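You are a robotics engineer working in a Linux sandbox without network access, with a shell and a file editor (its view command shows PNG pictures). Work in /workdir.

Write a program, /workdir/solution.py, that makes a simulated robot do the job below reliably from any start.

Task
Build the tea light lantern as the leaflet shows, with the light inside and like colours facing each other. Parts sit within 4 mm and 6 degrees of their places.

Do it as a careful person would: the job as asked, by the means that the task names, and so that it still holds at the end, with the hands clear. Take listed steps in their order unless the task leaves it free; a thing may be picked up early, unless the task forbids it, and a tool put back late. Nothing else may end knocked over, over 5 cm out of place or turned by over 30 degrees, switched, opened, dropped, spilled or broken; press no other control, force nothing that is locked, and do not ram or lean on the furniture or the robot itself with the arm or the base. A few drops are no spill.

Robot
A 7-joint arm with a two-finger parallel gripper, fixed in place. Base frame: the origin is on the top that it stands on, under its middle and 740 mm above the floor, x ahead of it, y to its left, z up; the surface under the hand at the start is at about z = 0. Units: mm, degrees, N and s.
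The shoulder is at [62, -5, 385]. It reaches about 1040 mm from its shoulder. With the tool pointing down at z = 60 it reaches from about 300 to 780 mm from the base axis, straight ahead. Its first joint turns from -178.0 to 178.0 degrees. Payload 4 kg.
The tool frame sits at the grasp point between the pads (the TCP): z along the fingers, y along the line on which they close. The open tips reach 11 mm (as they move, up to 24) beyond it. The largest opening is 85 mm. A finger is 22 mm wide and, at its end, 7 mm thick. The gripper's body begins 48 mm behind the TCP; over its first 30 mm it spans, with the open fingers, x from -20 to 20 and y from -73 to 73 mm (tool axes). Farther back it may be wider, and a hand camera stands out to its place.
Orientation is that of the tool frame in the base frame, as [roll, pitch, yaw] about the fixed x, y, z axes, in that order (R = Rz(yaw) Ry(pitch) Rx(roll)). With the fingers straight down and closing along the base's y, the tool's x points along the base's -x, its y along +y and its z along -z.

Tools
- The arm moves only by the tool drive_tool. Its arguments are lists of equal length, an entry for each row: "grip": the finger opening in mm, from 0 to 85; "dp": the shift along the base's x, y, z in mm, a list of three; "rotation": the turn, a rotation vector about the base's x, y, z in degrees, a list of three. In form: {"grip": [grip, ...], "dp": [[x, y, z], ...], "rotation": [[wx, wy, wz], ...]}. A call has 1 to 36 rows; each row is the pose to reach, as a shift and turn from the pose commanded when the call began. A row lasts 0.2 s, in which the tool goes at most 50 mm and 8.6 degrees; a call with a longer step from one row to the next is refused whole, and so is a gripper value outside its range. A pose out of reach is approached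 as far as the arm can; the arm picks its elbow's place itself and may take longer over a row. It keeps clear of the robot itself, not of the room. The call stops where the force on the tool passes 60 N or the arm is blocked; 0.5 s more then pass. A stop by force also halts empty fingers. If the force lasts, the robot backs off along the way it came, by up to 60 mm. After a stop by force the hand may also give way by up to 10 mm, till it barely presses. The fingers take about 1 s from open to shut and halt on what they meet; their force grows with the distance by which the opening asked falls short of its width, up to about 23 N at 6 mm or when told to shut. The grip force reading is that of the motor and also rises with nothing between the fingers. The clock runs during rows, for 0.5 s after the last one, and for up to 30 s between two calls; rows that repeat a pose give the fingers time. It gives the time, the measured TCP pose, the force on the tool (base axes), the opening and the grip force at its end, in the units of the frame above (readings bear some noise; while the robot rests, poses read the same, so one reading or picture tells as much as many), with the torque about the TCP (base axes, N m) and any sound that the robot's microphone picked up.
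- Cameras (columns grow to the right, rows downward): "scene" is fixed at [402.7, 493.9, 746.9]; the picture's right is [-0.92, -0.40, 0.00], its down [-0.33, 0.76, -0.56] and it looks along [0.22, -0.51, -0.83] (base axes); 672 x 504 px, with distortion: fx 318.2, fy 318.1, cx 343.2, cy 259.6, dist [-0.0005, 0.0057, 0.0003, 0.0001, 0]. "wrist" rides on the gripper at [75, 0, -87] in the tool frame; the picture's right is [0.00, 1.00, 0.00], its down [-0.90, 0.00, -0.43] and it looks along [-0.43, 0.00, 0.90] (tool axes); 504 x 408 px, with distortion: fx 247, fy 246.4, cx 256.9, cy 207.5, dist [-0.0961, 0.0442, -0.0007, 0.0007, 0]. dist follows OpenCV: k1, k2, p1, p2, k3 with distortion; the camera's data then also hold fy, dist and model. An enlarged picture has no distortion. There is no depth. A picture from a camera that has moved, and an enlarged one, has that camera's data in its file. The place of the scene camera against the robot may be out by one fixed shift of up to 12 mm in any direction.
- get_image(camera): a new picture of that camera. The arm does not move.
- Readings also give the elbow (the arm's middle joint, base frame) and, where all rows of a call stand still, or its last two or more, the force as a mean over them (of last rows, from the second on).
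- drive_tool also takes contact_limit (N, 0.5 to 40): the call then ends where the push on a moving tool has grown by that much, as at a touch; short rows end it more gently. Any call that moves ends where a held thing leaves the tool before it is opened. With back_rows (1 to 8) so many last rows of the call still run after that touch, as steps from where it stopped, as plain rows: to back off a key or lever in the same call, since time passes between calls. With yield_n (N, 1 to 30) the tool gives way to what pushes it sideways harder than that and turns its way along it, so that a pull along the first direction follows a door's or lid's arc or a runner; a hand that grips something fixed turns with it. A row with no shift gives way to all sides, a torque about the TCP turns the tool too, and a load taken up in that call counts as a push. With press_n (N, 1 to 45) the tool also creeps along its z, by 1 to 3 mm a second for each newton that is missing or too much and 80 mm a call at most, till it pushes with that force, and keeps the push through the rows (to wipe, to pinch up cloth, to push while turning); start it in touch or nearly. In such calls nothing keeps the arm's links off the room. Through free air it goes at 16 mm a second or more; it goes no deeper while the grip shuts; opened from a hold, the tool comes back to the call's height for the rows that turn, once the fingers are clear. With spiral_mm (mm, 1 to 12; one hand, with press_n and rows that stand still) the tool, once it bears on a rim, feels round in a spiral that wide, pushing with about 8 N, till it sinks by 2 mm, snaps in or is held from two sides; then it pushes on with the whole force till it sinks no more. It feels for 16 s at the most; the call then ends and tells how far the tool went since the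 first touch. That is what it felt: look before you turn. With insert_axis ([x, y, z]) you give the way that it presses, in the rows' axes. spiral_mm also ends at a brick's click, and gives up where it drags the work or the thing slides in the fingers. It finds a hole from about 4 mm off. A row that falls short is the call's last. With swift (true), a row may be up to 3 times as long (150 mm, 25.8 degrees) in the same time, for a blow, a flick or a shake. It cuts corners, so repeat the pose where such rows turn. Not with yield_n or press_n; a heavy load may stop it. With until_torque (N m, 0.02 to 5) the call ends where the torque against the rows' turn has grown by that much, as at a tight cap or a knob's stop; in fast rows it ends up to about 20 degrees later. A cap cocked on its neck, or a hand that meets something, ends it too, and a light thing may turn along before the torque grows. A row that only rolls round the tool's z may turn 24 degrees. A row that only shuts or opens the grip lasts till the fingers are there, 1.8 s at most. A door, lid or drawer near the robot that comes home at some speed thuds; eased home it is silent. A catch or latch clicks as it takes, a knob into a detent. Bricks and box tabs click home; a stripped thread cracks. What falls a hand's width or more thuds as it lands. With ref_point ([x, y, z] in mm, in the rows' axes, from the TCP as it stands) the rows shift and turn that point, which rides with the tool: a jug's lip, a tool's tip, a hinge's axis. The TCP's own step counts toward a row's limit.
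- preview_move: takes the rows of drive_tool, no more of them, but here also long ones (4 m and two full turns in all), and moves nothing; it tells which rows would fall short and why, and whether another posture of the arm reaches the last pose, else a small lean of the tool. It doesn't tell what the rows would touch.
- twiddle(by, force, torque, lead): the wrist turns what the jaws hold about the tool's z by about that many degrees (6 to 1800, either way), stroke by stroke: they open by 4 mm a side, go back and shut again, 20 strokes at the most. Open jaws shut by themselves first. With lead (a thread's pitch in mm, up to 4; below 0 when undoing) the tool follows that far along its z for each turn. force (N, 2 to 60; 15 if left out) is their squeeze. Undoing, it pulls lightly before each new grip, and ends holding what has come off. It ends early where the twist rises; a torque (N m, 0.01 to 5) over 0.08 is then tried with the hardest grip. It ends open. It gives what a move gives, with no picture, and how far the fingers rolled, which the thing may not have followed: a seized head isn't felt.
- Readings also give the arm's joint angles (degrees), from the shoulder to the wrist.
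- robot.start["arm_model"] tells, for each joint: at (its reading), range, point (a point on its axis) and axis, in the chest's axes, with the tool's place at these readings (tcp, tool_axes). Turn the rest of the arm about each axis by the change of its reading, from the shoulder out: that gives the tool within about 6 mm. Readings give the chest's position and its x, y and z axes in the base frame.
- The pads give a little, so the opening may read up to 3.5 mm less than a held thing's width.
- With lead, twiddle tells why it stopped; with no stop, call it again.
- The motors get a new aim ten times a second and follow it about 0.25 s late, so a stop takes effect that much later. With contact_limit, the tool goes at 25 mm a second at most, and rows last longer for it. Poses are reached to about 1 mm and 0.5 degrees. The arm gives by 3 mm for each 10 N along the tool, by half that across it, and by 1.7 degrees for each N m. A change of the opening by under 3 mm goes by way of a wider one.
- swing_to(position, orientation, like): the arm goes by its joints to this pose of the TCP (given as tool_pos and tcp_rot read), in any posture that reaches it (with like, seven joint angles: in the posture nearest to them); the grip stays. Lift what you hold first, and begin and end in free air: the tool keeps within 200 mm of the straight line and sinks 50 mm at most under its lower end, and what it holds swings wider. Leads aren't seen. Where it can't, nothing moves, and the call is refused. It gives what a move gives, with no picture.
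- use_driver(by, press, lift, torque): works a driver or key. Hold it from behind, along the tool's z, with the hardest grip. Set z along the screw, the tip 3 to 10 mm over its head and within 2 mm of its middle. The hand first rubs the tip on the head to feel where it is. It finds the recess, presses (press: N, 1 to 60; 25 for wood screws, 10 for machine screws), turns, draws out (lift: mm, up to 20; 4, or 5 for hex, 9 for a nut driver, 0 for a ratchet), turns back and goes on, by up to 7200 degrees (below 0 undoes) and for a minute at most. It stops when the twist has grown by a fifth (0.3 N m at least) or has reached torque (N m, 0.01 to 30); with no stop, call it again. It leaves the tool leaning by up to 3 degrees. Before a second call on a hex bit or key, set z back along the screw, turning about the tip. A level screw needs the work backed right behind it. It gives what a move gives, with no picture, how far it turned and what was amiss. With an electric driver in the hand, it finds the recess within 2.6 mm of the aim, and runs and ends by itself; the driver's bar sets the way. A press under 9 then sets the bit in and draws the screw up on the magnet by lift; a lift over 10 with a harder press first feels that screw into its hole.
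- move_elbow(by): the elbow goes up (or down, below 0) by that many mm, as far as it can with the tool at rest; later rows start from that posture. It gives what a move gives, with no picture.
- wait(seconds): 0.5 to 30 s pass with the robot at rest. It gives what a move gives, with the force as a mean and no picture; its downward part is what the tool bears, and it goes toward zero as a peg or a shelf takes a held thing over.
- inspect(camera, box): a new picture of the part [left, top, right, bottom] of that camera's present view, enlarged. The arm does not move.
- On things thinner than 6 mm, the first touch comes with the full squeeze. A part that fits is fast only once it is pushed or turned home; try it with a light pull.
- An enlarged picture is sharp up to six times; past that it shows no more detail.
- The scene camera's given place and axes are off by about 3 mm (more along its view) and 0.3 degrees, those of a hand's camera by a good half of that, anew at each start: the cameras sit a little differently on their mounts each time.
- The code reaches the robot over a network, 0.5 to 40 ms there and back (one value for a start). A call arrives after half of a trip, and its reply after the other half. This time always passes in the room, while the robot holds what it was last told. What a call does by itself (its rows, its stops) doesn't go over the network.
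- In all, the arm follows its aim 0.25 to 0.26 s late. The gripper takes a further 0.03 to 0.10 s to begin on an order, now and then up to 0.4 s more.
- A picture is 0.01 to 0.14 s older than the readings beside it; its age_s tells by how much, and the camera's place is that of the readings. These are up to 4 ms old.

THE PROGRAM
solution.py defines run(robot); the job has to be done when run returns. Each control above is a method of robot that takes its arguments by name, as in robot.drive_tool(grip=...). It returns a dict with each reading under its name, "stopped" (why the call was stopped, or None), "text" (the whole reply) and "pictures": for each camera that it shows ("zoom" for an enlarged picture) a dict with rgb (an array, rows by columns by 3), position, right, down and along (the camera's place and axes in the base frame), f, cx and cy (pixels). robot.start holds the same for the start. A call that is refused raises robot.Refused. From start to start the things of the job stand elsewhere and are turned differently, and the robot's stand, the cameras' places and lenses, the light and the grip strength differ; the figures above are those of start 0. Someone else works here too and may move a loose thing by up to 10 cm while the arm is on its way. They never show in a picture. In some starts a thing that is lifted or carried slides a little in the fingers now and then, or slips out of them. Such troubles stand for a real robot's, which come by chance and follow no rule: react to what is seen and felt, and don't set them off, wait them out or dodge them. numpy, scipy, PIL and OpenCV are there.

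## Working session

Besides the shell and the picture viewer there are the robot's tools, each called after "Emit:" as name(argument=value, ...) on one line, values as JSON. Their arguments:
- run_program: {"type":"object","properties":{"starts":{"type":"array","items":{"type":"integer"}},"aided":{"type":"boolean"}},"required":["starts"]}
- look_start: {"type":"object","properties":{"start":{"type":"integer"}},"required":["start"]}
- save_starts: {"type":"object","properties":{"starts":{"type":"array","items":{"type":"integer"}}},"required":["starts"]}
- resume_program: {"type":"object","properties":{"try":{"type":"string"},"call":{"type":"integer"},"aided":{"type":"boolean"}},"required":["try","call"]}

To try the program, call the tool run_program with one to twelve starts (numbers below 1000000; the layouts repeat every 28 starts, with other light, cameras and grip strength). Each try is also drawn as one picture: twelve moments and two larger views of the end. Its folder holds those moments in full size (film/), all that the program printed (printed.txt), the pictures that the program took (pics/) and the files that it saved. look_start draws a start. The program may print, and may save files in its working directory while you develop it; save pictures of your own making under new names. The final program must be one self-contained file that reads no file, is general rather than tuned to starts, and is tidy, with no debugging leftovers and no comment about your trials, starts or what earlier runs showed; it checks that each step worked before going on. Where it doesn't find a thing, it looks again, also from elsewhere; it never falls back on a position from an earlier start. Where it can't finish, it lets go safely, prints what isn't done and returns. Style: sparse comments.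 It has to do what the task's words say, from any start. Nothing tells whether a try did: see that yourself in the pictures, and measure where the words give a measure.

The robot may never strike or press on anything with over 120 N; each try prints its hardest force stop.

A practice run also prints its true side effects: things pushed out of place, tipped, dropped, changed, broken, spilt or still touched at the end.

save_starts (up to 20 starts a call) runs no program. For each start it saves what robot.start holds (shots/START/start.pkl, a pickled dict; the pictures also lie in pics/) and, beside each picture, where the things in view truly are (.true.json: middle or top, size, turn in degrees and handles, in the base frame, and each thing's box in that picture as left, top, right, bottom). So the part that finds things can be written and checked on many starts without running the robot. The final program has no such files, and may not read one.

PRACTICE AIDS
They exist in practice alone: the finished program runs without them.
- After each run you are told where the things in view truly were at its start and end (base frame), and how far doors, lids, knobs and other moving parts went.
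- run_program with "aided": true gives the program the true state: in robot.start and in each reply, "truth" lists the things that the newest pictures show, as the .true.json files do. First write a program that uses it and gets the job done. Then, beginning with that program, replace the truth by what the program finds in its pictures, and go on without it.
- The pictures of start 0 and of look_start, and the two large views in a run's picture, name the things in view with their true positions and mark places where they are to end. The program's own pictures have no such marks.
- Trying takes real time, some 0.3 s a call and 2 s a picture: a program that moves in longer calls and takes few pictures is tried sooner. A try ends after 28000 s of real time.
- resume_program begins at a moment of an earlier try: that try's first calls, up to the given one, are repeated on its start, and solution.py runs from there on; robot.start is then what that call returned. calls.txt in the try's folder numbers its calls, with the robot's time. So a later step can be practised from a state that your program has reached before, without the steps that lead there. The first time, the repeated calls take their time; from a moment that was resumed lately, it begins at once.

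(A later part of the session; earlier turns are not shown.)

```bash
cd /workdir && sed -n 420,1000p solution.py
```

```text
def lattice(x, y, z):
    return np.stack(np.meshgrid(x, y, z), -1).reshape(-1, 3)


@dataclass(eq=False)
class Shape:
    bounds: tuple
    hull: list  # boxes round it
    boxes: list  # boxes within it
    rows: np.ndarray  # edge samples
    tone: int = GOLD
    skin: np.ndarray = None  # surface samples of that tone
    bare: tuple = (0, 0, 0)  # the normal of faces whose rim has no tone

    def middle(self):
        return np.array([0, 0, sum(self.bounds[4:]) / 2])

    def corners(self, margin=0, below=0):
        return box_points([grown(self.bounds, margin) - (0, 0, 0, 0, below, 0)], 500)

    def resting(self, F, tilt, roll=0):
        """Its pose on the level frame F, when turned about its axis and then tilted."""
        T = F @ pose(tilt=(0, tilt)) @ pose(-self.middle(), roll)
        return raised(T, F[2, 3] - apply(T, box_points(self.hull, 500))[:, 2].min())


def plinth_shape():
    edges = [rim(oblong(58), 32, WHITE), rim(circle(25), 38, GOLD), rim(circle(19.8)[::-1], 38, GOLD)]
    edges += [rim(oblong(6.25)[::-1] + c, 32, WHITE) for c in oblong(SPACING)]
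    hull = [block(25, 0, 38), block(58, 0, 32), block(67, 0, 21)]
    return Shape(block(67, 0, 38), hull, [block(57.5, 8, 31.8)], np.vstack(edges))


def light_shape():
    flame = (2.5, 3.9, 4.1, 3.4, 2.45, 1.3, 0.5), (20, 23, 26, 30, 33, 36, 38)
    edges = [rim(circle(19), 2.2, WHITE, -1), rim(circle(19), 18, WHITE), lathe((19, 19), (4, 16), 2, WHITE, 0.2),
             lathe(*flame, 16, GOLD, 0.1)]
    skin = lathe(*flame, 8, GOLD, 1)[::6]
    return Shape(block(19, 0, 38), [block(19, 0, 18), block(4, 0, 38)], [block(13, 0, 18), block(2.2, 18, 32)],
                 np.vstack(edges), GOLD, patch(skin[:, :3], skin[:, 6:9], 330))


def post_shape():
    outline = np.array([(-9, -9), (9, -9), (9, -3.1), (4.5, -3.1), (4.5, 3.1), (9, 3.1), (9, 9), (3.1, 9),
                        (3.1, 4.5), (-3.1, 4.5), (-3.1, 9), (-9, 9)])
    boxes = [(-9, 4.5, -9, 4.5, 0, 100), (3.1, 9, 3.1, 9, 0, 100), (-9, 9, -9, -3.1, 0, 100),
             (-9, -3.1, -9, 9, 0, 100), block(6, -14, 0)]
    side = patch(lattice(9, (-7, 0, 7), np.linspace(2, 98, 11)), (1, 0, 0), 1800)
    skin = np.vstack([side, patch(lattice((0, 7), 7, 100), (0, 0, 1), 70)])
    tenon = prism(oblong(6), -13.5, 0, GOLD)
    edges = [prism(outline, 0, 100, GOLD), tenon[tenon[:, 5] > 0.5], rim(oblong(4), -17, GOLD, -1)]
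    return Shape(block(9, -17, 100), [block(9, -17, 100)], boxes, np.vstack(edges), GOLD, turned(skin, QUARTERS))


def panel_shape(tone):
    edges = prism(oblong(36.5, 2.5), 5, 99, tone)
    edges[abs(edges[:, 4]) > 0.5, 13] *= 2.5  # seen edge-on, only the short edges place it
    t = np.linspace(0.3, 2 * np.pi - 0.3, 41)
    drop = np.c_[26.6 * np.sin(t) * np.sin(t / 2) ** 0.93, 0 * t + 2.5, 52.8 + 34.5 * np.cos(t)]
    face, centre = np.array([0, 1.0, 0]), np.array([0, 2.5, 46])
    paint = np.vstack([edge(a, b, face, unit(np.cross(unit(b - a), face) - 3 * face), tone, 1)
                       for a, b in zip(drop, drop[1:])])
    paint[:, 13] = 1.5
    skin = [patch(centre + k * (drop[::2] - centre), face, area) for k, area in ((0.9, 800), (0.68, 650), (0.35, 500))]
    skin += [patch(lattice(36.5, 0, np.linspace(8, 96, 9)), (1, 0, 0), 470),
             patch(lattice((5, 19, 33), 0, 99), (0, 0, 1), 180)]
    box = (-37, 37, -2.5, 2.5, 0, 99)
    return Shape(box, [box], [(-36.5, 36.5, -2.5, 2.5, 5, 99)], np.vstack([edges, turned(paint, (0, 180))]),
                 tone, turned(np.vstack(skin), (0, 180)), face)


def roof_shape():
    boxes = [block(*step[:3]) for step in STEPS] + [block(10, 28, 48)]
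    skin = [patch(lattice(a - inset, np.linspace(6 - a, a - 12, 6), z), (0, 0, 1), 12 * (a - 6))
            for a, _, z, _ in STEPS[1::2] for inset in (2, 9)]
    edges = [rim(oblong(a), z, tone) for a, _, z, tone in STEPS] + [rim(oblong(58), 8.6, WHITE, -1)]
    return Shape(block(58, 0, 50), boxes + [block(33, 0, 9)], boxes, np.vstack(edges), GOLD,
                 turned(np.vstack(skin), QUARTERS))


PLINTH_TOP, SPACING, QUARTERS = 32, 42, (0, 90, 180, 270)
STEPS = [(58 - 12 * k, 8.6 + 5 * k, 13.6 + 5 * k, (WHITE, GOLD)[k % 2]) for k in range(4)]
PLINTH, LIGHT, POST, ROOF = plinth_shape(), light_shape(), post_shape(), roof_shape()
PANELS = {tone: panel_shape(tone) for tone in (RED, BLUE)}

# ---------------------------------------------------------------- seeing

TRUST = np.array([0.4, 0.4, 0.8, 0.7])


def ramp(x, zero, one):
    return np.clip((x - zero) / (one - zero), 0, 1)


def tones(rgb):
    """How white, gold, red, blue and dark each pixel is, from 0 to 1."""
    r, g, b = cv2.split(rgb + 5)
    warm, ruddy = (r - b) / (r + b), (r - g) / (r + g)
    white = ramp(np.log(b), 3.3, 5.4) * ramp(abs(warm - 0.03), 0.3, 0.08)
    gold = ramp(warm, 0.15, 0.55) * ramp(ruddy, 0.45, 0.3)
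    red = ramp(ruddy - 0.6 * (g - b).clip(0) / (g + b), 0.09, 0.3)
    dark = ramp(np.log(r), 5.2, 4.0) * ramp(abs(warm), 0.3, 0.12)
    return np.dstack([white, gold, red, ramp(-warm, 0.05, 0.22), dark])


def contrast(rgb):
    """How much of an edge each pixel lies on, from 0 to 1."""
    slope = norm(np.dstack([cv2.Sobel(np.log(rgb + 10), -1, *order) for order in ((1, 0), (0, 1))]), axis=-1)
    slope = cv2.dilate(slope, np.ones((3, 3)))
    return slope / (slope + 0.5)


def sample(image, uv):
    flat = uv.reshape(len(uv), -1, 2).astype(np.float32)
    found = cv2.remap(image, flat, None, cv2.INTER_LINEAR, borderMode=cv2.BORDER_REPLICATE)
    return found.reshape(uv.shape[:-1] + image.shape[2:])


def blocked(eye, points, solids):
    """Which points lie behind one of the solids."""
    hidden = np.zeros(len(points), bool)
    for T, b in solids:
        origin = (eye - T[:3, 3]) @ T[:3, :3]
        ray = (points - eye) @ T[:3, :3] + 1e-9
        lo, hi = (np.array(b[::2]) - origin) / ray, (np.array(b[1::2]) - origin) / ray
        enter, leave = np.minimum(lo, hi).max(1), np.maximum(lo, hi).min(1)
        hidden |= (enter < leave) & (enter < 1) & (leave > 0)
    return hidden


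class View:
    """A picture, its camera (corrected by `mount`) and the solids that may hide things in it."""

    def __init__(self, picture, mount=np.zeros(6), screens=()):
        self.lens, self.screens = picture, list(screens)
        self.given = pose(picture["position"])
        self.given[:3, :3] = rigid(np.array([picture[k] for k in ("right", "down", "along")]).T)
        self.T = self.given @ nudge(mount)
        self.rgb = cv2.GaussianBlur(picture["rgb"].astype(np.float32), (0, 0), 0.7)
        self.tones = tones(self.rgb)
        self.size = np.array(self.rgb.shape[1::-1])

    def project(self, P, T=None):
        T, lens = self.T if T is None else T, self.lens
        Q = (P - T[:3, 3]) @ T[:3, :3]
        x, y = np.moveaxis(Q[..., :2] / np.maximum(Q[..., 2:], 1), -1, 0)
        if lens.get("dist") is not None:
            k1, k2, p1, p2, k3 = lens["dist"]
            r = np.minimum(x * x + y * y, 3)
            s = 1 + r * (k1 + r * (k2 + r * k3))
            x, y = x * s + 2 * p1 * x * y + p2 * (r + 2 * x * x), y * s + 2 * p2 * x * y + p1 * (r + 2 * y * y)
        return np.stack([lens["cx"] + lens["f"] * x, lens["cy"] + lens.get("fy", lens["f"]) * y], -1)

    def inside(self, uv, border=3):
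        return ((uv > border) & (uv < self.size - 1 - border)).all(-1)

    def scale(self, P):
        """Pixels per millimetre at a point."""
        return self.lens["f"] / max((P - self.T[:3, 3]) @ self.T[:3, 2], 20)

    def shows(self, P, screens=()):
        return self.inside(self.project(P)) & ~blocked(self.T[:3, 3], P, [*self.screens, *screens])

    def edges(self, shape, T, others=()):
        """The shape's samples that can be seen at a pose: rows, outward steps and which are outline."""
        eye = apply(inv(T), self.T[:3, 3])
        P, along, one, two = (shape.rows[:, k:k + 3] for k in (0, 3, 6, 9))
        sight = unit(eye - P)
        a, b = (one * sight).sum(1), (two * sight).sum(1)
        smooth = ~along.any(1)
        along = np.where(smooth[:, None], np.cross(one, sight), along)
        across = unit(np.cross(along, sight))
        across *= np.sign((across * (one + two)).sum(1, keepdims=True))
        painted = (one * two).sum(1) < -0.5
        seen = np.where(smooth, abs(a) < 0.08, np.where(painted, a > 0.3, np.maximum(a, b) > 0.04))
        seen &= abs((along * sight).sum(1)) < 0.999
        seen &= ~blocked(eye, P + 0.6 * sight + 0.3 * (one + two), [(np.eye(4), box) for box in shape.boxes])
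        seen &= self.shows(apply(T, P)) & ~blocked(self.T[:3, 3], apply(T, P + sight), others)
        bare = abs(np.where((a > b)[:, None], one, two) @ shape.bare) > 0.9
        outline = smooth | painted | (np.minimum(a, b) < 0.04) & ~bare
        return shape.rows[seen], across[seen], outline[seen]

    def profiles(self, P, outward, tone, outline, offsets):
        """Evidence for an edge at pixel offsets across each sample, and the plain gradient there."""
        uv = self.project(P)
        normal = unit(self.project(P + 0.1 * outward) - uv)
        at = uv[:, None] + offsets[:, None] * normal[:, None]
        side = normal[:, None, ::-1] * (1.2, -1.2)
        near, far = (sum(sample(self.rgb, at + k * normal[:, None] + j * side) for j in (-1, 0, 1)) / 3
                     for k in (-0.8, 0.8))
        gradient = norm(far - near, axis=-1)
        strength = gradient / (gradient + 5 + 0.03 * (near + far).sum(-1))
        inner, outer = (sample(self.tones, at + k * normal[:, None])[np.arange(len(P)), :, tone] for k in (-2.5, 2.5))
        trust = TRUST[tone][:, None]
        agreement = np.where(outline[:, None], 1 - trust + trust * np.clip(3 * (inner - outer), -1, 1), 0.7).clip(0.05)
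        return uv, normal, strength * agreement, gradient


def rough_scores(view, shape, guess, poses, others):
    """How well the colours inside and outside a shape's outline agree with each pose."""
    rows, outward, outline = view.edges(shape, guess, others)
    rows, outward = rows[outline], outward[outline]
    if len(rows) < 6:
        return np.zeros(len(poses))
    scores = 0
    for depth in (0.9, 2.2):
        for sign in (1, -1):
            P = (rows[:, :3] - sign * depth * outward) @ poses[:, :3, :3].transpose(0, 2, 1) + poses[:, None, :3, 3]
            found = sample(view.tones, view.project(P))[:, np.arange(len(rows)), rows[:, 12].astype(int)]
            scores = scores + sign * found @ rows[:, 13]
    return scores / rows[:, 13].sum()


def refine(views, shape, guess, pivot, sigma, d, others=(), reaches=(2.5, 1.5, 0.8, 0.4, 0.3)):
    """Moves a shape's edges onto those of the pictures, from the change d of `guess` about `pivot`.

    With twelve values in sigma and d, the last six change the camera's mount.
    Returns the change, the mean evidence along the edges, the share of the outline found and the edges' weight.
    """
    def placed(d):
        return pivot @ nudge(d[:6]) @ inv(pivot) @ guess

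    def camera(view, d):
        return view.given @ nudge(d[6:]) if len(d) > 6 else view.T

    def misses(d, matches):
        T = placed(d)
        return np.concatenate([((view.project(apply(T, P), camera(view, d)) - uv) * normal).sum(1) / noise
                               for view, P, uv, normal, noise in matches])

    for reach in reaches + (0,):
        T, matches, weights, grades = placed(d), [], [], []
        for view in views:
            view.T = camera(view, d)
            rows, outward, outline = view.edges(shape, T, others)
            if not len(rows):
                continue
            P = apply(T, rows[:, :3])
            scale = view.scale(P.mean(0))
            span = max(reach * scale, 2) + 1
            offsets = np.linspace(-span, span, 2 * int(min(2 * span, 24)) + 1)
            uv, normal, evidence, gradient = view.profiles(
                P, outward @ T[:3, :3].T, rows[:, 12].astype(int), outline, offsets)
            before, here, after = gradient[:, :-2], gradient[:, 1:-1], gradient[:, 2:]
            merit = evidence[:, 1:-1] * (1 - 0.4 * (offsets[1:-1] / span) ** 2) * (here >= np.maximum(before, after))
            pick = np.arange(len(P)), merit.argmax(1)
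            vertex = (before - after)[pick] / np.minimum(2 * (before - 2 * here + after)[pick], -1e-6)
            offset = offsets[1:-1][pick[1]] + np.clip(vertex, -1, 1) * (offsets[1] - offsets[0])
            noise = 0.35 + 0.08 * scale
            matches.append((view, rows[:, :3], uv + offset[:, None] * normal, normal, noise))
            weights.append(rows[:, 13] * ramp(merit[pick], 0.08, 0.45))
            grades.append(np.c_[merit[pick] / (1 + (offset / noise / 2.5) ** 4), rows[:, 13], outline])
        if not matches:
            return d, 0, 0, 0
        if not reach:
            merit, weight, outline = np.vstack(grades).T
            found = weight * outline @ ramp(merit, 0.1, 0.25) / max(weight @ outline, 2)
            return d, weight @ merit / max(weight.sum(), 2), found, weight.sum()
        r = misses(d, matches)
        J = np.stack([(misses(d + 0.01 * e, matches) - r) / 0.01 for e in np.eye(len(d))], 1)
        step = np.zeros(len(d))
        for width in max(1, 3 * reach) * np.array([3, 2, 1, 1, 1]):
            w = np.concatenate(weights) / (1 + ((r + J @ step) / width) ** 2) ** 2
            step = -np.linalg.solve(J.T * w @ J + np.diag(sigma ** -2.0), J.T * w @ r + d / sigma ** 2)
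        d = d + step


def locate(views, shape, guess, sigma, pivot=None, others=(), tries=5):
    """The pose near `guess` that fits the pictures best, and the share of its outline that is there."""
    pivot, sigma = guess if pivot is None else pivot, np.array(sigma, float)
    dice = np.random.default_rng(0)
    draws = dice.normal(size=(3000, 6)) * dice.uniform(0.1, 1.3, (3000, 1))
    poses = pivot @ nudge(draws * sigma) @ inv(pivot) @ guess
    scores = sum(rough_scores(view, shape, guess, poses, others) for view in views) / len(views)
    scores -= 0.01 * (draws ** 2).sum(1)
    corners = np.c_[shape.corners(), np.ones(8)].T
    starts = [np.zeros(6)]
    for _ in range(tries - 1):
        best = scores.argmax()
        starts.append(draws[best] * sigma)
        scores[norm((poses - poses[best]) @ corners, axis=1).max(1) < 3] = -9
    fits = [refine(views, shape, guess, pivot, sigma, d, others) for d in starts]
    d, _, found, _ = max(fits, key=lambda fit: fit[1] - 0.002 * norm(fit[0] / sigma) ** 2)
    return pivot @ nudge(d) @ inv(pivot) @ guess, found


def marks(points, z, tone, weight):
    return [(x, y, z, tone, weight / len(points)) for x, y in points]


def square_ring(half):
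    return np.vstack([oblong(half), circle(half, 4)])


POST_SLOTS = [(125 + 53 * k, 30) for k in range(4)]
PANEL_SLOTS = [(-125 - 50 * k, 35) for k in range(4)]
KIT_MARKS = np.array(
    marks(np.vstack([circle(35, 8), circle(49, 4), circle(7, 4)]), 32, WHITE, 0.7) + marks(circle(22, 8), 32, GOLD, 0.2)
    + marks(square_ring(82), 8, DARK, 0.5) + marks(square_ring(82), 8, GOLD, -0.3)
    + marks([(u, v) for u in range(-100, 301, 50) for v in (-140, -90)], 8, DARK, 0.67)
    + marks([(u, 100) for u in range(-300, 301, 75)], 8, DARK, 0.33)
    + marks([(u, v) for u in range(-200, 201, 100) for v in (-180, 135)], 8, DARK, -0.5)
    + marks(POST_SLOTS, 55, GOLD, 0.6) + marks(POST_SLOTS, 110, GOLD, 0.6)
    + marks(PANEL_SLOTS, 55, RED, 0.5) + marks(PANEL_SLOTS, 80, DARK, -0.2))
LIGHT_MARKS = np.array(marks(circle(12, 12), 22, WHITE, 1) + marks(circle(30, 12), 22, WHITE, -1)
                       + marks(circle(30, 12), 22, HIDDEN, -0.6) + marks([(0, 0)], 32, GOLD, 0.25))
ROOF_MARKS = np.array([row for a, _, z, tone in STEPS for seen, weight in ((tone, 0.4), (WHITE + GOLD - tone, -0.2))
                       for row in marks(square_ring(a - 6), z, seen, weight)])


def underside_marks(tilt):
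    """The overturned roof is a plain square with a sharp rim."""
    border = turned(lattice(1, (-0.75, -0.25, 0.25, 0.75), 0), QUARTERS)[:, :2]
    plain = [row for tone in (EDGE, DARK, HIDDEN) for row in marks(47 * border, 9, tone, -1)]
    pattern = np.array(marks(58 * border, 9, EDGE, 1) + plain + marks(oblong(11), 0, EDGE, -0.3))
    pattern[:, :3] = apply(ROOF.resting(pose((0, 0, 6)), tilt), pattern[:, :3])
    pattern[:, 2] = 6 * np.round(pattern[:, 2] / 6)
    return pattern


def scan(view, pattern, centre, half, step, yaws, count, screens=()):
    """The likeliest level poses round `centre` for a pattern of marks (x, y, z, tone, weight)."""
    n, pad = int(2 * half / step) + 1, int(norm(pattern[:, :2], axis=1).max() / step) + 1
    axis = (np.arange(n + 2 * pad) - pad) * step - half
    x, y = np.meshgrid(centre[0] + axis, centre[1] + axis)
    image, maps = np.dstack([view.tones, contrast(view.rgb)]), {}
    for z in set(pattern[:, 2]):
        P = np.dstack([x, y, np.full(x.shape, z)])
        seen = view.shows(P.reshape(-1, 3), screens).reshape(*x.shape, 1)
        layers = np.dstack([sample(image, view.project(P)) * seen, ~seen])
        maps[z] = cv2.split(cv2.GaussianBlur(layers, (0, 0), 0.7))
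    scores = np.zeros((len(yaws), n, n), np.float32)
    for score, yaw in zip(scores, yaws):
        cells = np.round(apply(pose(yaw=yaw), pattern[:, :3]) / step).astype(int) + pad
        for (i, j, _), (z, tone, weight) in zip(cells, pattern[:, 2:].tolist()):
            score += weight * maps[z][int(tone)][j:j + n, i:i + n]
    best, turn, found = scores.max(0), scores.argmax(0), []
    x, y = x[pad:-pad, pad:-pad], y[pad:-pad, pad:-pad]
    for _ in range(count):
        at = np.unravel_index(best.argmax(), best.shape)
        found.append((float(best[at]), pose((x[at], y[at], 0), yaws[turn[at]])))
        best[np.hypot(x - x[at], y - y[at]) < 30] = -9
    return found


def clues(view, tone, lookalikes):
    """Odds, for each pixel, that it shows a tone that none of the known lookalikes accounts for."""
    r, g, b = cv2.split(view.rgb + 5)
    brass = ramp((g - b) / (g + b), 0.2, 0.29) * ramp((r - g) / (r + g), 0.4, 0.3)
    odds = (brass if tone == GOLD else view.tones[..., tone]) - 0.2
    known = np.zeros(odds.shape, np.uint8)
    for T, box in lookalikes:
        uv = view.project(apply(T, box_points([grown(box, 2.5)], 30)))
        cv2.fillConvexPoly(known, cv2.convexHull(uv.clip(-5000, 5000).astype(np.int32)), 1)
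    return np.where(known, np.minimum(odds, 0), odds)


def distinct(poses, gain, shape, count):
    """The best poses, passing over any that is much like a better one."""
    normal = poses[:, :3, :3] @ shape.bare
    traits = np.c_[poses[:, :3] @ np.r_[shape.middle(), 1], 40 * poses[:, :3, 2],
                   30 * (normal[:, None] * normal[..., None]).reshape(-1, 9)]
    chosen = []
    for k in np.argsort(-gain):
        if len(chosen) < count and (norm(traits[chosen] - traits[k], axis=1) > 10).all():
            chosen.append(k)
    return poses[chosen], gain[chosen]


def match_skin(views, shape, spot, half, lookalikes):
    """The poses round a spot, however tilted, whose coloured surface covers the most clues; the best first."""
    maps = [np.pad(clues(view, shape.tone, lookalikes), 1) for view in views]

    def odds(P):
        return [sample(image, view.project(P) + 1) for view, image in zip(views, maps)]

    def gains(poses):
        P, normals = (shape.skin[:, k:k + 3] @ poses[:, :3, :3].transpose(0, 2, 1) for k in (0, 3))
        P += poses[:, None, :3, 3]
        areas = [(normals * unit(view.T[:3, 3] - P)).sum(-1).clip(0) for view in views]
        shares = (np.array(odds(P)) * areas).sum(2) / norm(shape.skin[:, 3:], axis=1).sum()
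        return (shares.mean(0) + shares.min(0)) / 2 + 0.005 * P[..., 2].min(1).clip(None, 0)

    dice, across = np.random.default_rng(0), np.arange(-half, half + 1, 4)
    cells = lattice(spot[0] + across, spot[1] + across, np.arange(2, 200, 4))
    votes = sum(odds(cells.reshape(10 * len(across), -1, 3))).clip(0).ravel() ** 6 + 1e-9
    cells = cells[dice.choice(len(cells), 12000, p=votes / votes.sum())]
    turns = Rotation.random(len(cells), 1).as_rotvec(degrees=True)
    turns[::3, :2] *= 0.15  # a third of them stand nearly upright
    poses = nudge(np.c_[cells, turns]) @ nudge(np.c_[-dice.choice(shape.skin[:, :3], len(cells)), 0 * cells])
    centre = pose(shape.skin[:, :3].mean(0))
    size = np.repeat((norm(shape.skin[:, :3] - centre[:3, 3], axis=1).max(), 100), 3)
    gain = gains(poses)
    for keep, spread in zip(np.geomspace(150, 8, 24).astype(int), np.geomspace(0.3, 0.03, 24)):
        parents = distinct(poses, gain, shape, keep)[0] @ centre
        d = dice.normal(size=(len(parents), 30, 6)) * dice.uniform(0, spread, (len(parents), 30, 1)) * size
        d[:, 0] = 0
        poses = parents[:, None] @ nudge(d.reshape(-1, 6)).reshape(-1, 30, 4, 4) @ inv(centre)
        gain = gains(poses.reshape(-1, 4, 4)).reshape(-1, 30)
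        poses, gain = poses[np.arange(len(poses)), gain.argmax(1)], gain.max(1)
    poses, gain = distinct(poses, gain, shape, 4)
    return list(poses[gain > max(0.012, 0.6 * gain[0])])


def best_variant(views, shape, guesses, sigma, others):
    """Of several rough poses, the one whose edges fit best, and the share of its outline found."""
    fits = []
    for T in guesses:
        pivot = T @ pose(shape.skin[:, :3].mean(0))
        d, evidence, found, weight = refine(views, shape, T, pivot, sigma, np.zeros(6), others,
                                            (5, 4, 3, 2, 1.5, 1, 0.5, 0.3))
        T = pivot @ nudge(d) @ inv(pivot) @ T
        sunk = max(0, -2 - clearance(apply(T, box_points(shape.boxes, 8)), others)) * (lean(T) > 10)
        fits.append(((evidence - 0.2) * weight - 3 * sunk, T, found))
    return max(fits, key=first)[1:]


# ---------------------------------------------------------------- grasps

PITCHES = range(-45, 46, 5)


@dataclass(eq=False)
class Grasp:
    cost: float
    T: np.ndarray  # the tool in the part's frame
    width: float
    opening: float
    shallow: bool = False  # the finger tips have to go right down to what the part lies on


def top_grasps(width, yaws):
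    return [Grasp(0.6 * abs(pitch), pose((0, 0, 79), yaw, (0, pitch)) @ FLIP, width, width + 21)
            for yaw in yaws for pitch in PITCHES]


def round_grasps(width, *levels):
    """Grasps of a short cylinder, with the lower corner of the finger tips at one of the levels."""
    return [Grasp(0.6 * abs(pitch) + 6 * (z - levels[0]), pose((0, 0, z), yaw, (0, pitch)) @ FLIP
                  @ pose((-np.clip(0.35 * pitch, -7, 7), 0, -finger_reach(width))), width, width + 23)
            for yaw in range(0, 360, 15) for pitch in PITCHES for z in levels]


def side_grasps(width, sides, places, depths, pitches=range(-60, 61, 15)):
    """Grasps that come in over a side, given as a frame with z outwards and y on the closing line.

    `places` lie along its x; `depths` of the finger tips' leading corner map to their costs.
    """
    return [Grasp(cost + 0.05 * abs(x), side @ pose((x, 0, -depth), yaw, (0, pitch)) @ FLIP
                  @ pose((-11 * np.sign(pitch), 0, -finger_reach(width))), width, min(width + 14, 85), depth < 6)
            for side in sides for x in places for depth, cost in depths.items() for yaw in (0, 180)
            for pitch in pitches]


def long_sides(distance, yaws):
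    """Frames on the sides of an upright part, halfway up, with x down along it."""
    return [pose(yaw=yaw) @ pose((distance, 0, 50), 0, (0, 90)) for yaw in yaws]


def rim_grasps():
    """Grasps across the light from its side."""
    return [Grasp(0.2 * abs(pitch), pose((0, 0, 10), 0, (0, pitch - 90)) @ pose((0, 0, finger_reach(38) - 7), yaw)
                  @ FLIP, 38, 56) for yaw in (0, 180) for pitch in range(-70, 41, 5)]


def variants(yaws, z):
    """Turns about the axis, and end for end about the height z."""
    return np.array([pose((0, 0, z), yaw, (flip, 0)) @ pose((0, 0, -z)) for flip in (0, 180) for yaw in yaws])


@dataclass
class Kind:
    grasps: list
    turns: tuple  # yaws at which it fits its seat
    entry: float  # how far it goes into its seat
    home: float  # how near its seat it may be let go
    slack: float  # how far it may slide in the fingers
    loose: tuple  # uncertainty of its pose when it stands
    held: tuple  # and when it is held
    variants: np.ndarray  # poses that look alike at first sight
    rescues: list  # grasps for when it has fallen over
    marks: np.ndarray = None  # for the loose parts, which have no rack


LIGHT_KIND = Kind(round_grasps(38, 7, 10), tuple(range(0, 360, 45)), 6, 4, 4, (3, 3, 3, 7, 7, 0.01),
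                  (2, 0.4, 3, 1, 5, 0.01), variants([0], 28), rim_grasps(), LIGHT_MARKS)
ROOF_KIND = Kind(round_grasps(20, 33), QUARTERS, 8, 2.5, 5, (3, 3, 1, 1, 1, 3),
                 (2, 0.5, 3, 1, 4, 4), variants([0], 20),
                 side_grasps(10, [pose((-58, 0, 13.6), 0, (0, -90)) @ pose(yaw=90)], (-15, 0, 15), {21: 0},
                             (-20, -10, 0, 10, 20)), ROOF_MARKS)
POST_KIND = Kind(top_grasps(18, QUARTERS), (0,), 17, 2.5, 10, (1.5, 1.5, 1, 1, 1, 1.5),
                 (1, 0.4, 12, 0.4, 2, 0.5), variants(range(0, 360, 45), 50),
                 side_grasps(18, long_sides(9, QUARTERS), (-38, -25, -10, 10, 35), {15.5: 0, 10: 15}))
PANEL_KIND = Kind(top_grasps(5, (0, 180)), (0, 180), 100, 2.5, 10, (2, 1.5, 1, 1.5, 0.5, 1),
                  (1.5, 0.4, 14, 0.4, 2.5, 0.4), variants([0], 52),
                  side_grasps(74, long_sides(2.5, (90, 270)), (-36, -22, 0, 30), {5.3: 20, 10: 8, 15: 0},
                              range(-90, 91, 10))
                  + side_grasps(5, long_sides(37, (0, 180)), (-35, -15, 10, 35), {16: 12, 30: 0})
                  + side_grasps(5, [pose((0, 0, 99)), FLIP], (-22, 0, 22), {16: 12, 30: 0}))


def grip_frame(T):
    """At the TCP, with y along the closing line and x level."""
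    x = unit(np.cross(T[:3, 1], (0, 0, 1)))
    F = T.copy()
    F[:3, 0], F[:3, 2] = x, np.cross(x, T[:3, 1])
    return F


def drawn_back(T, distance):
    """A tool pose moved upwards, square to the closing line."""
    return shifted(T, distance * grip_frame(T)[:3, 2])


# ---------------------------------------------------------------- the job

GROUND = [(-900, 900, -600, 600, -50, 0), (-320, 320, -165, 115, -50, 8)]
RACKS = [(110, 299, 15, 45, 0, 27.7), (-285, -115, -9, 79, 0, 29.7)]
WALL = (-900, 900, -600, -415, 0, 1500)
LEAFLET = pose((0, -192, 0), 0, (31, 0)), (-330, 330, -60, 0, 0, 315)
RING = [(pose(yaw=yaw), (20, 25, -6, 6, 32, 38)) for yaw in range(0, 360, 30)]
FREE_SPOTS = [(u, -90, 8) for u in (-240, -150, 150, 240)] + [(u, 190, 0) for u in (-160, 0, 160)]
PALM = (-20, 10, -45, 45, -90, -52)
CLOSE = 72  # half the width of a close look
HOPS = 1.6 * np.array([(0, 0), (0, 0), (0, 1), (0, -1), (1, 0), (-1, 0), (0, 2), (0, -2), (1, 1), (-1, -1), (1, -1),
                       (-1, 1), (0, 3), (0, -3)])


@dataclass(eq=False)
class Part:
    name: str
    kind: Kind
    shape: Shape
    T: np.ndarray = None
    slot: np.ndarray = None  # in its rack
    seat: np.ndarray = None  # on the plinth
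    done: bool = False
    handled: bool = False
    failed: list = field(default_factory=list)  # grasps that came to nothing
    shoves: list = field(default_factory=list)  # directions in which it was pushed

    def middle(self):
        return apply(self.T, self.shape.middle())

    def racked(self):
        return self.slot is not None

    def setbacks(self, grasp):
        return 25 * max(0, sum(max(apart(grasp.T, other.T)) < 18 for other in self.failed) - 1)


@dataclass(eq=False)
class Plan:
    cost: float
    grasp: Grasp = None
    goal: np.ndarray = None
    entry: float = 0


def picking_strain(T, grasp):
    cost = grasp.cost + strain(T @ grasp.T)
    return cost + strain(drawn_back(T @ grasp.T, 85)) if cost < np.inf else cost


def placing_strain(grasp, to):
    cost = to.cost + strain(to.goal @ grasp.T)
    return cost + strain(raised(to.goal @ grasp.T, to.entry + 40)) if cost < np.inf else cost


class Workspace:
    """What stands where, and what the hand can do there."""

    def __init__(self):
        self.kit = self.plinth = None
        self.parts = []

    def neighbours(self, part):
        return [other for other in self.parts if other is not part and other.T is not None]

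    def ground(self):
        return [(self.kit, box) for box in GROUND]
```

```bash
cd /workdir && sed -n 1000,1604p solution.py | cut -c1-130 | head -330
```

```text
        return [(self.kit, box) for box in GROUND]

    def leaflet(self):
        return [(self.kit @ LEAFLET[0], LEAFLET[1])]

    def solids(self, but=None):
        if self.kit is None:
            return STAND
        return (STAND + self.leaflet() + [(self.kit, box) for box in RACKS + [WALL]]
                + [(self.plinth, box) for box in PLINTH.hull]
                + [(part.T, box) for part in self.neighbours(but) for box in part.shape.hull])

    def cover(self, but=None):
        """What may hide a part's edges."""
        return ([(self.kit, box) for box in RACKS] + [(self.plinth, box) for box in PLINTH.boxes]
                + [(part.T, box) for part in self.neighbours(but) for box in part.shape.boxes])

    def twins(self, part):
        return [other for other in self.neighbours(part) if other.shape.tone == part.shape.tone]

    def lookalikes(self, part):
        return (self.leaflet() + [(self.plinth @ T, box) for T, box in RING if part.shape.tone == GOLD]
                + [(other.T, box) for other in self.twins(part) for box in other.shape.hull])

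    def seats(self, part, seat):
        return [Plan(0, None, self.plinth @ seat @ pose(yaw=turn), part.kind.entry) for turn in part.kind.turns]

    def stands(self, part):
        """Where a fallen part can be stood up: in the rack, in its socket any way round or high in its grooves."""
        seat, post = self.plinth @ part.seat, part.kind is POST_KIND
        turns = [pose(yaw=turn) for turn in (QUARTERS if post else part.kind.turns)]
        others = [(other.T, box) for other in self.neighbours(part) for box in other.shape.hull]
        slots = [other.slot for other in self.parts if other.kind is part.kind
                 and clearance(apply(other.slot, box_points(part.shape.hull, 10)), others) > 5]
        goals = [Plan(40, None, base @ turn, 17 if post else 22) for base in slots + [seat] * post for turn in turns]
        if not post:
            goals += [Plan(0.5 * z, None, raised(seat @ turn, z), 100 - z) for z in (30, 45) for turn in turns]
        return goals

    def rests(self, part):
        """Poses in which a part may have come to stand after it left the fingers."""
        goals = self.seats(part, part.seat) + (self.stands(part) if part.racked() else [])
        return [to.goal for to in goals]

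    def nearest_seat(self, part):
        return min((to.goal for to in self.seats(part, part.seat)), key=lambda T: apart(T, part.T)[1])

    def free_places(self, part):
        """Level frames with room for a lying part."""
        half, solids = max(45, part.shape.bounds[1]), self.solids(part)
        room = box_points([(-60, 60, -half, half, 0, 20)], 15)
        frames = [pose(spot, bearing(pose(spot) @ FLIP) + turn)
                  for spot in apply(self.kit, FREE_SPOTS) for turn in range(0, 360, 45)]
        return [F for F in frames if clearance(apply(F, room), solids) > 10]

    def tips(self, part):
        """Tilted poses from which the light or the roof sinks onto its base."""
        return [Plan(tilt, None, part.shape.resting(F, tilt)) for F in self.free_places(part) for tilt in (20, 30, 40)]

    def beds(self, part, onward):
        """Places to lay a fallen part, costed by how easy it is to go `onward` from there."""
        tilt, rolls = (90, (0, 90)) if part.racked() else (lean(part.T), (0,))
        goals = []
        for F, roll in itertools.product(self.free_places(part), rolls):
            cost = onward(part.shape.resting(F, tilt, roll))
            on_edge = part.kind is PANEL_KIND and roll == 0
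            slopes = (0, 40, -40) if part.racked() and not on_edge else (0,)
            goals += [Plan(cost + abs(slope) + 20 * on_edge, None, part.shape.resting(F, tilt + slope, roll + turn))
                      for slope in slopes for turn in (0, 180)[:len(rolls)] if cost < 300]
        return goals

    def route(self, ways, opening, part, in_hand, margin):
        """The first of some ways that is clear for the hand and the part in it, if any."""
        points, solids = hand_points(round(opening)), self.solids(part)
        if part:
            box = np.array(part.shape.bounds) - (0, 0, 0, 0, 12, 0)
            points, solids = np.vstack([points, apply(in_hand, box_points([box], 15))]), solids + self.ground()
        return next((way for way in ways if is_clear(way, points, solids, margin)), None)

    def crowding(self, T, opening, solids):
        """Cost of the hand's nearness to things; its finger tips may just touch what is under them."""
        points = hand_points(opening, 6)
        tips = points[:, 2] > finger_reach(opening) - 12
        points = apply(T, points) + np.outer(tips, (0, 0, 3))
        room = clearance(points, solids, 12)
        return 0.3 * (12 - room) ** 2 + 60 * max(0, 2.5 - clearance(points, self.ground(), room))

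    def plan(self, part):
        """The grasp and goal that leave the arm most at ease and the hand most room."""
        kind, solids = part.kind, self.solids(part)

        def picking(T, grasp):
            palm = hand_points(grasp.opening, 6)
            palm = apply(grasp.T, palm[palm[:, 2] < -46])
            return (60 * (1 - clearance(palm, [(np.eye(4), box) for box in part.shape.hull], 1))
                    + max(self.crowding(drawn_back(T @ grasp.T, d), gap, solids)
                          for d, gap in ((0, grasp.width), (0, grasp.opening), (30, grasp.opening))))

        @functools.cache
        def placing(grasp, goals):
            best = Plan(np.inf)
            for cost, to in sorted(((placing_strain(grasp, to), to) for to in goals), key=first):
                if cost < best.cost:
                    cost += self.crowding(to.goal @ grasp.T, grasp.opening, solids)
                    best = min(best, Plan(cost, grasp, to.goal, to.entry), key=lambda plan: plan.cost)
            return best

        def easiest(T, grasps, goals, base, best):
            costs = [(base + picking_strain(T, grasp) + (part.setbacks(grasp) if T is part.T else 0), grasp)
                     for grasp in grasps]
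            for cost, grasp in sorted(costs, key=first):
                if cost < best.cost and cost + placing(grasp, goals).cost < best.cost:
                    plan = placing(grasp, goals)
                    plan = replace(plan, cost=cost + plan.cost + picking(T, grasp))
                    if plan.cost < best.cost and (T is not part.T or passable(plan)):
                        best = plan
            return best

        def passable(plan):
            ends = [to_coords(T @ plan.grasp.T) for T in (raised(part.T, 45), raised(plan.goal, plan.entry + 28))]
            return self.route(plain_ways(*ends), plan.grasp.width, part, inv(plan.grasp.T), 8)

        seats = self.seats(part, part.seat)
        best = easiest(part.T, kind.grasps, tuple(seats), 0, Plan(np.inf))
        if best.cost > 100 and (part.racked() or lean(part.T) > 45):
            uprights = tuple(seats + self.stands(part) if part.racked() else self.tips(part))
            best = easiest(part.T, kind.rescues, uprights, 100, best)
            if best.cost > 200:
                beds = self.beds(part, lambda T: easiest(T, kind.rescues, uprights, 0, Plan(300)).cost)
                best = easiest(part.T, kind.rescues, tuple(beds), 170, best)
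        return best

    def way_out(self, part):
        """Where to set the shut finger tips behind a part, and the direction that pushes it into the open."""
        solids, options = self.solids(part), []
        body = apply(part.T, box_points([grown(part.shape.bounds, -1.5)], 6))
        low = np.r_[part.middle()[:2], min(body[:, 2].min(), 12)]
        around = solids + [(T, box) for T, box in self.ground() if box[5] > low[2] + 2]
        for way in np.c_[circle(1, 16), np.zeros(16)]:
            swept = np.vstack([body + k * way for k in range(10, 71, 15)])
            cost = (150 * sum(way @ old > 0.9 for old in part.shoves) - 20 * clearance(swept, around, 0)
                    + 3 * (80 - clearance(np.array([low + 70 * way]), around, 80)))
            rear = body[np.argmin(body @ way + 3 * abs(np.cross(body - part.middle(), way)[:, 2]))]
            for yaw, tilt in itertools.product(range(0, 360, 30), (-25, -10, 0, 10, 25)):
                T = pose(rear - 18 * way, yaw, (0, tilt)) @ pose((0, 0, finger_reach(0) - 2)) @ FLIP
                options.append((cost + strain(T) + strain(shifted(T, 90 * way)) + abs(tilt), T, way))
        best = np.inf, None, None
        for cost, T, way in sorted(options, key=first):
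            if cost < best[0]:
                cost += sum(self.crowding(shifted(T, k * way), 0, solids) * weight
                            for k, weight in ((0, 2), (30, 1), (60, 0.5), (90, 0.2)))
                best = min(best, (cost, T, way), key=first)
        return best[1:]

    def assign(self, parts, seats):
        """Shares out the seats so that the arm is most at ease."""
        if len(parts) > 1:
            costs = np.array([[min(picking_strain(part.T, grasp) + placing_strain(grasp, to)
                                   for grasp in part.kind.grasps for to in self.seats(part, seat))
                               for seat in seats] for part in parts])
            order = min(itertools.permutations(range(len(seats))), key=lambda order: np.trace(costs[:, order]))
            seats = [seats[k] for k in order]
        for part, seat in zip(parts, seats):
            part.seat = seat


class Job(Workspace):
    def __init__(self, robot):
        super().__init__()
        self.robot, self.arm = robot, Arm(robot)
        self.eye = View(robot.start["pictures"]["wrist"])
        self.camera = inv(self.arm.T) @ self.eye.given
        self.mount = np.zeros(6)
        self.held = self.grasp = self.in_hand = None
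        self.upset = False  # something fell, and may have hit what was built

    # -------------------------------------------- moving

    def go(self, T):
        """Takes the hand, and what it holds, over everything to a pose; False if it didn't get there."""
        arm = self.arm
        for _ in range(3):
            if not self.held:
                arm.unwind()
            load = max(arm.opening, arm.gap), self.held, self.in_hand
            routes = (self.route(ways(arm.coords(), to_coords(T)), *load, margin)
                      for ways, margin in ((plain_ways, 12), (plain_ways, 8), (detours, 8), (plain_ways, 4)))
            route = next(filter(None, routes), None)
            if route and arm.travel(route):
                return True
            if not route or self.held and not self.holding():
                break
            arm.slide((0, 0, 40))
        return False

    def hover(self, spot, distance, yaw, aside=0):
        """Points the open hand at a spot from above, as nearly at this yaw as is easy."""
        radial, solids, options = bearing(pose(spot) @ FLIP), self.solids(), []
        for tilt, turn in itertools.product(range(-45, 46, 15), range(-180, 180, 45)):
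            T = pose(spot, radial, (0, tilt)) @ pose(yaw=yaw + turn - radial) @ pose((aside, 0, distance)) @ FLIP
            if strain(T) < np.inf and clearance(apply(T, hand_points(85)), solids, 30) > 25:
                options.append((strain(T) + abs(tilt) + 20 * abs(np.sin(np.radians(turn))) + abs(turn) / 40, T))
        there = bool(options) and self.go(min(options, key=first)[1])
        if there and self.arm.opening < 85:
            self.arm.grip(85)
        return there

    # -------------------------------------------- looking

    def view(self, points=None):
        """A picture of the hand's camera, enlarged round some points."""
        arm, size = self.arm, self.eye.size
        if points is None:
            picture = self.robot.get_image(camera="wrist")["pictures"]["wrist"]
        else:
            uv = self.eye.project(points, arm.T @ self.camera)
            half = size / 2 * np.clip((np.ptp(uv, axis=0) / size).max(), 1 / 6, 1)
            middle = np.clip((uv.min(0) + uv.max(0)) / 2, half, size - half)
            box = np.r_[middle - half, middle + half].tolist()
            picture = self.robot.inspect(camera="wrist", box=box)["pictures"]["zoom"]
        return View(picture, self.mount, [(arm.T, box) for box in finger_boxes(arm.gap) + [PALM]])

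    def scene(self):
        return View(self.robot.get_image(camera="scene")["pictures"]["scene"])

    def plinth_view(self):
        return self.view(apply(self.plinth, np.c_[oblong(68), [PLINTH_TOP] * 4]))

    def see(self, part, guess, widen=1):
        """Measures a resting part near a guess; False if it isn't there."""
        view = self.view(apply(guess, part.shape.corners(10 * widen)))
        T, found = locate([view], part.shape, guess, widen * np.array(part.kind.loose), others=self.cover(part))
        if found < 0.6:
            return False
        part.T = pose(T[:3, 3], heading(T)) if part.kind is LIGHT_KIND and lean(T) < 5 else T
        return True

    def see_plinth(self):
        """The plinth has some play in its holder."""
        others = [(part.T, box) for part in self.neighbours(None) for box in part.shape.boxes]
        T, found = locate([self.plinth_view()], PLINTH, self.plinth, (0.7, 0.7, 0.1, 0.02, 0.02, 0.5), None, others, 1)
        if found > 0.5:
            self.plinth = T

    def find_kit(self):
        arm = self.arm
        start = arm.coords()
        side = np.sign(start[3] - bearing(arm.T))
        for least, twist in ((2.3, 100), (2.2, 0), (2, -100), (1.7, 0)):
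            hits = [hit for view in (self.scene(), self.view())
                    for hit in scan(view, KIT_MARKS, (300, 0), 650, 5, range(0, 360, 5), 2, STAND)]
            guesses = [guess for score, guess in sorted(hits, key=first, reverse=True)[:2] if score > least]
            here, high = arm.coords(), pose((*start[:2], 380)) @ FLIP
            if guesses:  # the hand has no room to turn between the leaflet and the wall
                high = shifted(high, guesses[0][:3, 1] * max(0, (LEAFLET[0] - inv(guesses[0]) @ high)[1, 3]))
            arm.travel([here, np.r_[here[:2], 380, here[3:]], np.r_[high[:3, 3], bearing(high) + side * twist, 0, 0]])
            if any(map(self.confirm_kit, guesses)):
                return
        self.kit = self.plinth = None
        raise Failure("the plinth was not found")

    def confirm_kit(self, guess):
        self.kit = self.plinth = guess
        if not self.hover(guess[:3, 3], 350, heading(guess) + 90):
            return False
        self.plinth = scan(self.view(), KIT_MARKS, guess[:3, 3], 45, 3, range(0, 360, 3), 1)[0][1]
        self.plinth, found = locate([self.plinth_view()], PLINTH, self.plinth, (4, 4, 2, 0.1, 0.1, 2.5))
        self.kit = self.plinth = pose(self.plinth[:3, 3] * (1, 1, 0), heading(self.plinth))
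        return found > 0.6

    def calibrate(self):
        """Finds the plinth and the camera's mount together, from pictures taken all round."""
        views = [self.plinth_view()]
        centre = pose(self.kit[:3, 3], bearing(self.kit @ FLIP))
        for x, y, z, turn, tilt in ((100, 0, 230, 90, 0), (-130, 0, 230, 90, 0), (0, 0, 130, 90, 0),
                                    (-60, 0, 190, 30, -15), (60, 0, 190, -30, 15), (0, 0, 130, -90, 0)):
            T = centre @ pose((x, y, z), turn, (0, tilt)) @ FLIP
            if strain(T) < np.inf and self.go(T):
                views.append(self.plinth_view())
        sigma = np.array([5, 5, 0.15, 0.1, 0.1, 2, 2, 2, 2, 0.3, 0.3, 0.3])
        d, _, found, _ = refine(views, PLINTH, self.kit, self.kit, sigma, np.zeros(12),
                                reaches=(5, 4, 3, 2, 1, 0.5, 0.3, 0.3))
        if found < 0.7:
            raise Failure("the plinth could not be measured")
        T = self.kit @ nudge(d[:6])
        self.kit = self.plinth = pose(T[:3, 3], heading(T))
        self.mount = d[6:]

    def read_panels(self, panels):
        """Tells the red panels from the blue ones by their top edges."""
        tops = np.array([apply(part.T, [(x, 0, 99) for x in range(-30, 31, 5)]) for part in panels])
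        for turn in (90, 0, 45):
            self.hover(tops.mean((0, 1)), 200, heading(self.kit) + turn)
            view = self.view(np.vstack([apply(part.T, part.shape.corners(5)) for part in panels]))
            found = sample(view.tones, view.project(tops)).mean(1)
            redness = found[:, RED] - found[:, BLUE]
            if sum(redness > 0.25) == sum(redness < -0.25) == 2:
                for part, red in zip(panels, redness > 0):
                    part.name, part.shape = ("red panel", PANELS[RED]) if red else ("blue panel", PANELS[BLUE])
                return
        raise Failure("two red and two blue panels were not found")

    def best_guess(self, part, views, guesses):
        """Of several rough poses of a part, the one that fits the pictures; None if none does."""
        sigma = np.array([6, 6, 6, 10, 10, 0.01 if part.kind is LIGHT_KIND else 10])
        T, found = best_variant(views, part.shape, guesses, sigma, self.cover(part) + self.ground())
        if not part.racked() and lean(T) > 45:  # turn it about its axis so that its x points most downwards
            step = 1 if part.kind is LIGHT_KIND else 90
            T = T @ pose(yaw=step * round(np.degrees(np.arctan2(-T[2, 1], -T[2, 0])) / step))
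        return T if found > 0.6 else None

    def overturned(self, part, views, spot, half):
        """The pose of the light or the roof, if it rests round a spot with its gold out of sight."""
        guesses = []
        for view in views:
            if part.kind is LIGHT_KIND:
                (_, F), = scan(view, LIGHT_MARKS, spot, half, 3, [0], 1, self.solids(part))
                rests = [(F, 0)] + [(F @ pose(yaw=yaw), tilt) for yaw in range(0, 360, 45) for tilt in (90, 133)]
            else:
                hits = [(*scan(view, underside_marks(tilt), spot, half, 3, range(0, 360, 4), 1)[0], tilt)
                        for tilt in (130, 145, 160, 180)]
                rests = [(F, tilt) for _, F, tilt in sorted(hits, key=first)[-3:]]
            guesses += [part.shape.resting(raised(F, 6), tilt) for F, tilt in rests]
        return self.best_guess(part, views, guesses)

    def survey(self, part, spot, half):
        """Looks at a spot from three sides; returns the pictures and rough poses of the part."""
        radial, views = bearing(pose(spot) @ FLIP), []
        side = np.sign(self.arm.coords()[3] - bearing(self.arm.T)) or 1
        for turn in (100, 0, -100):
```

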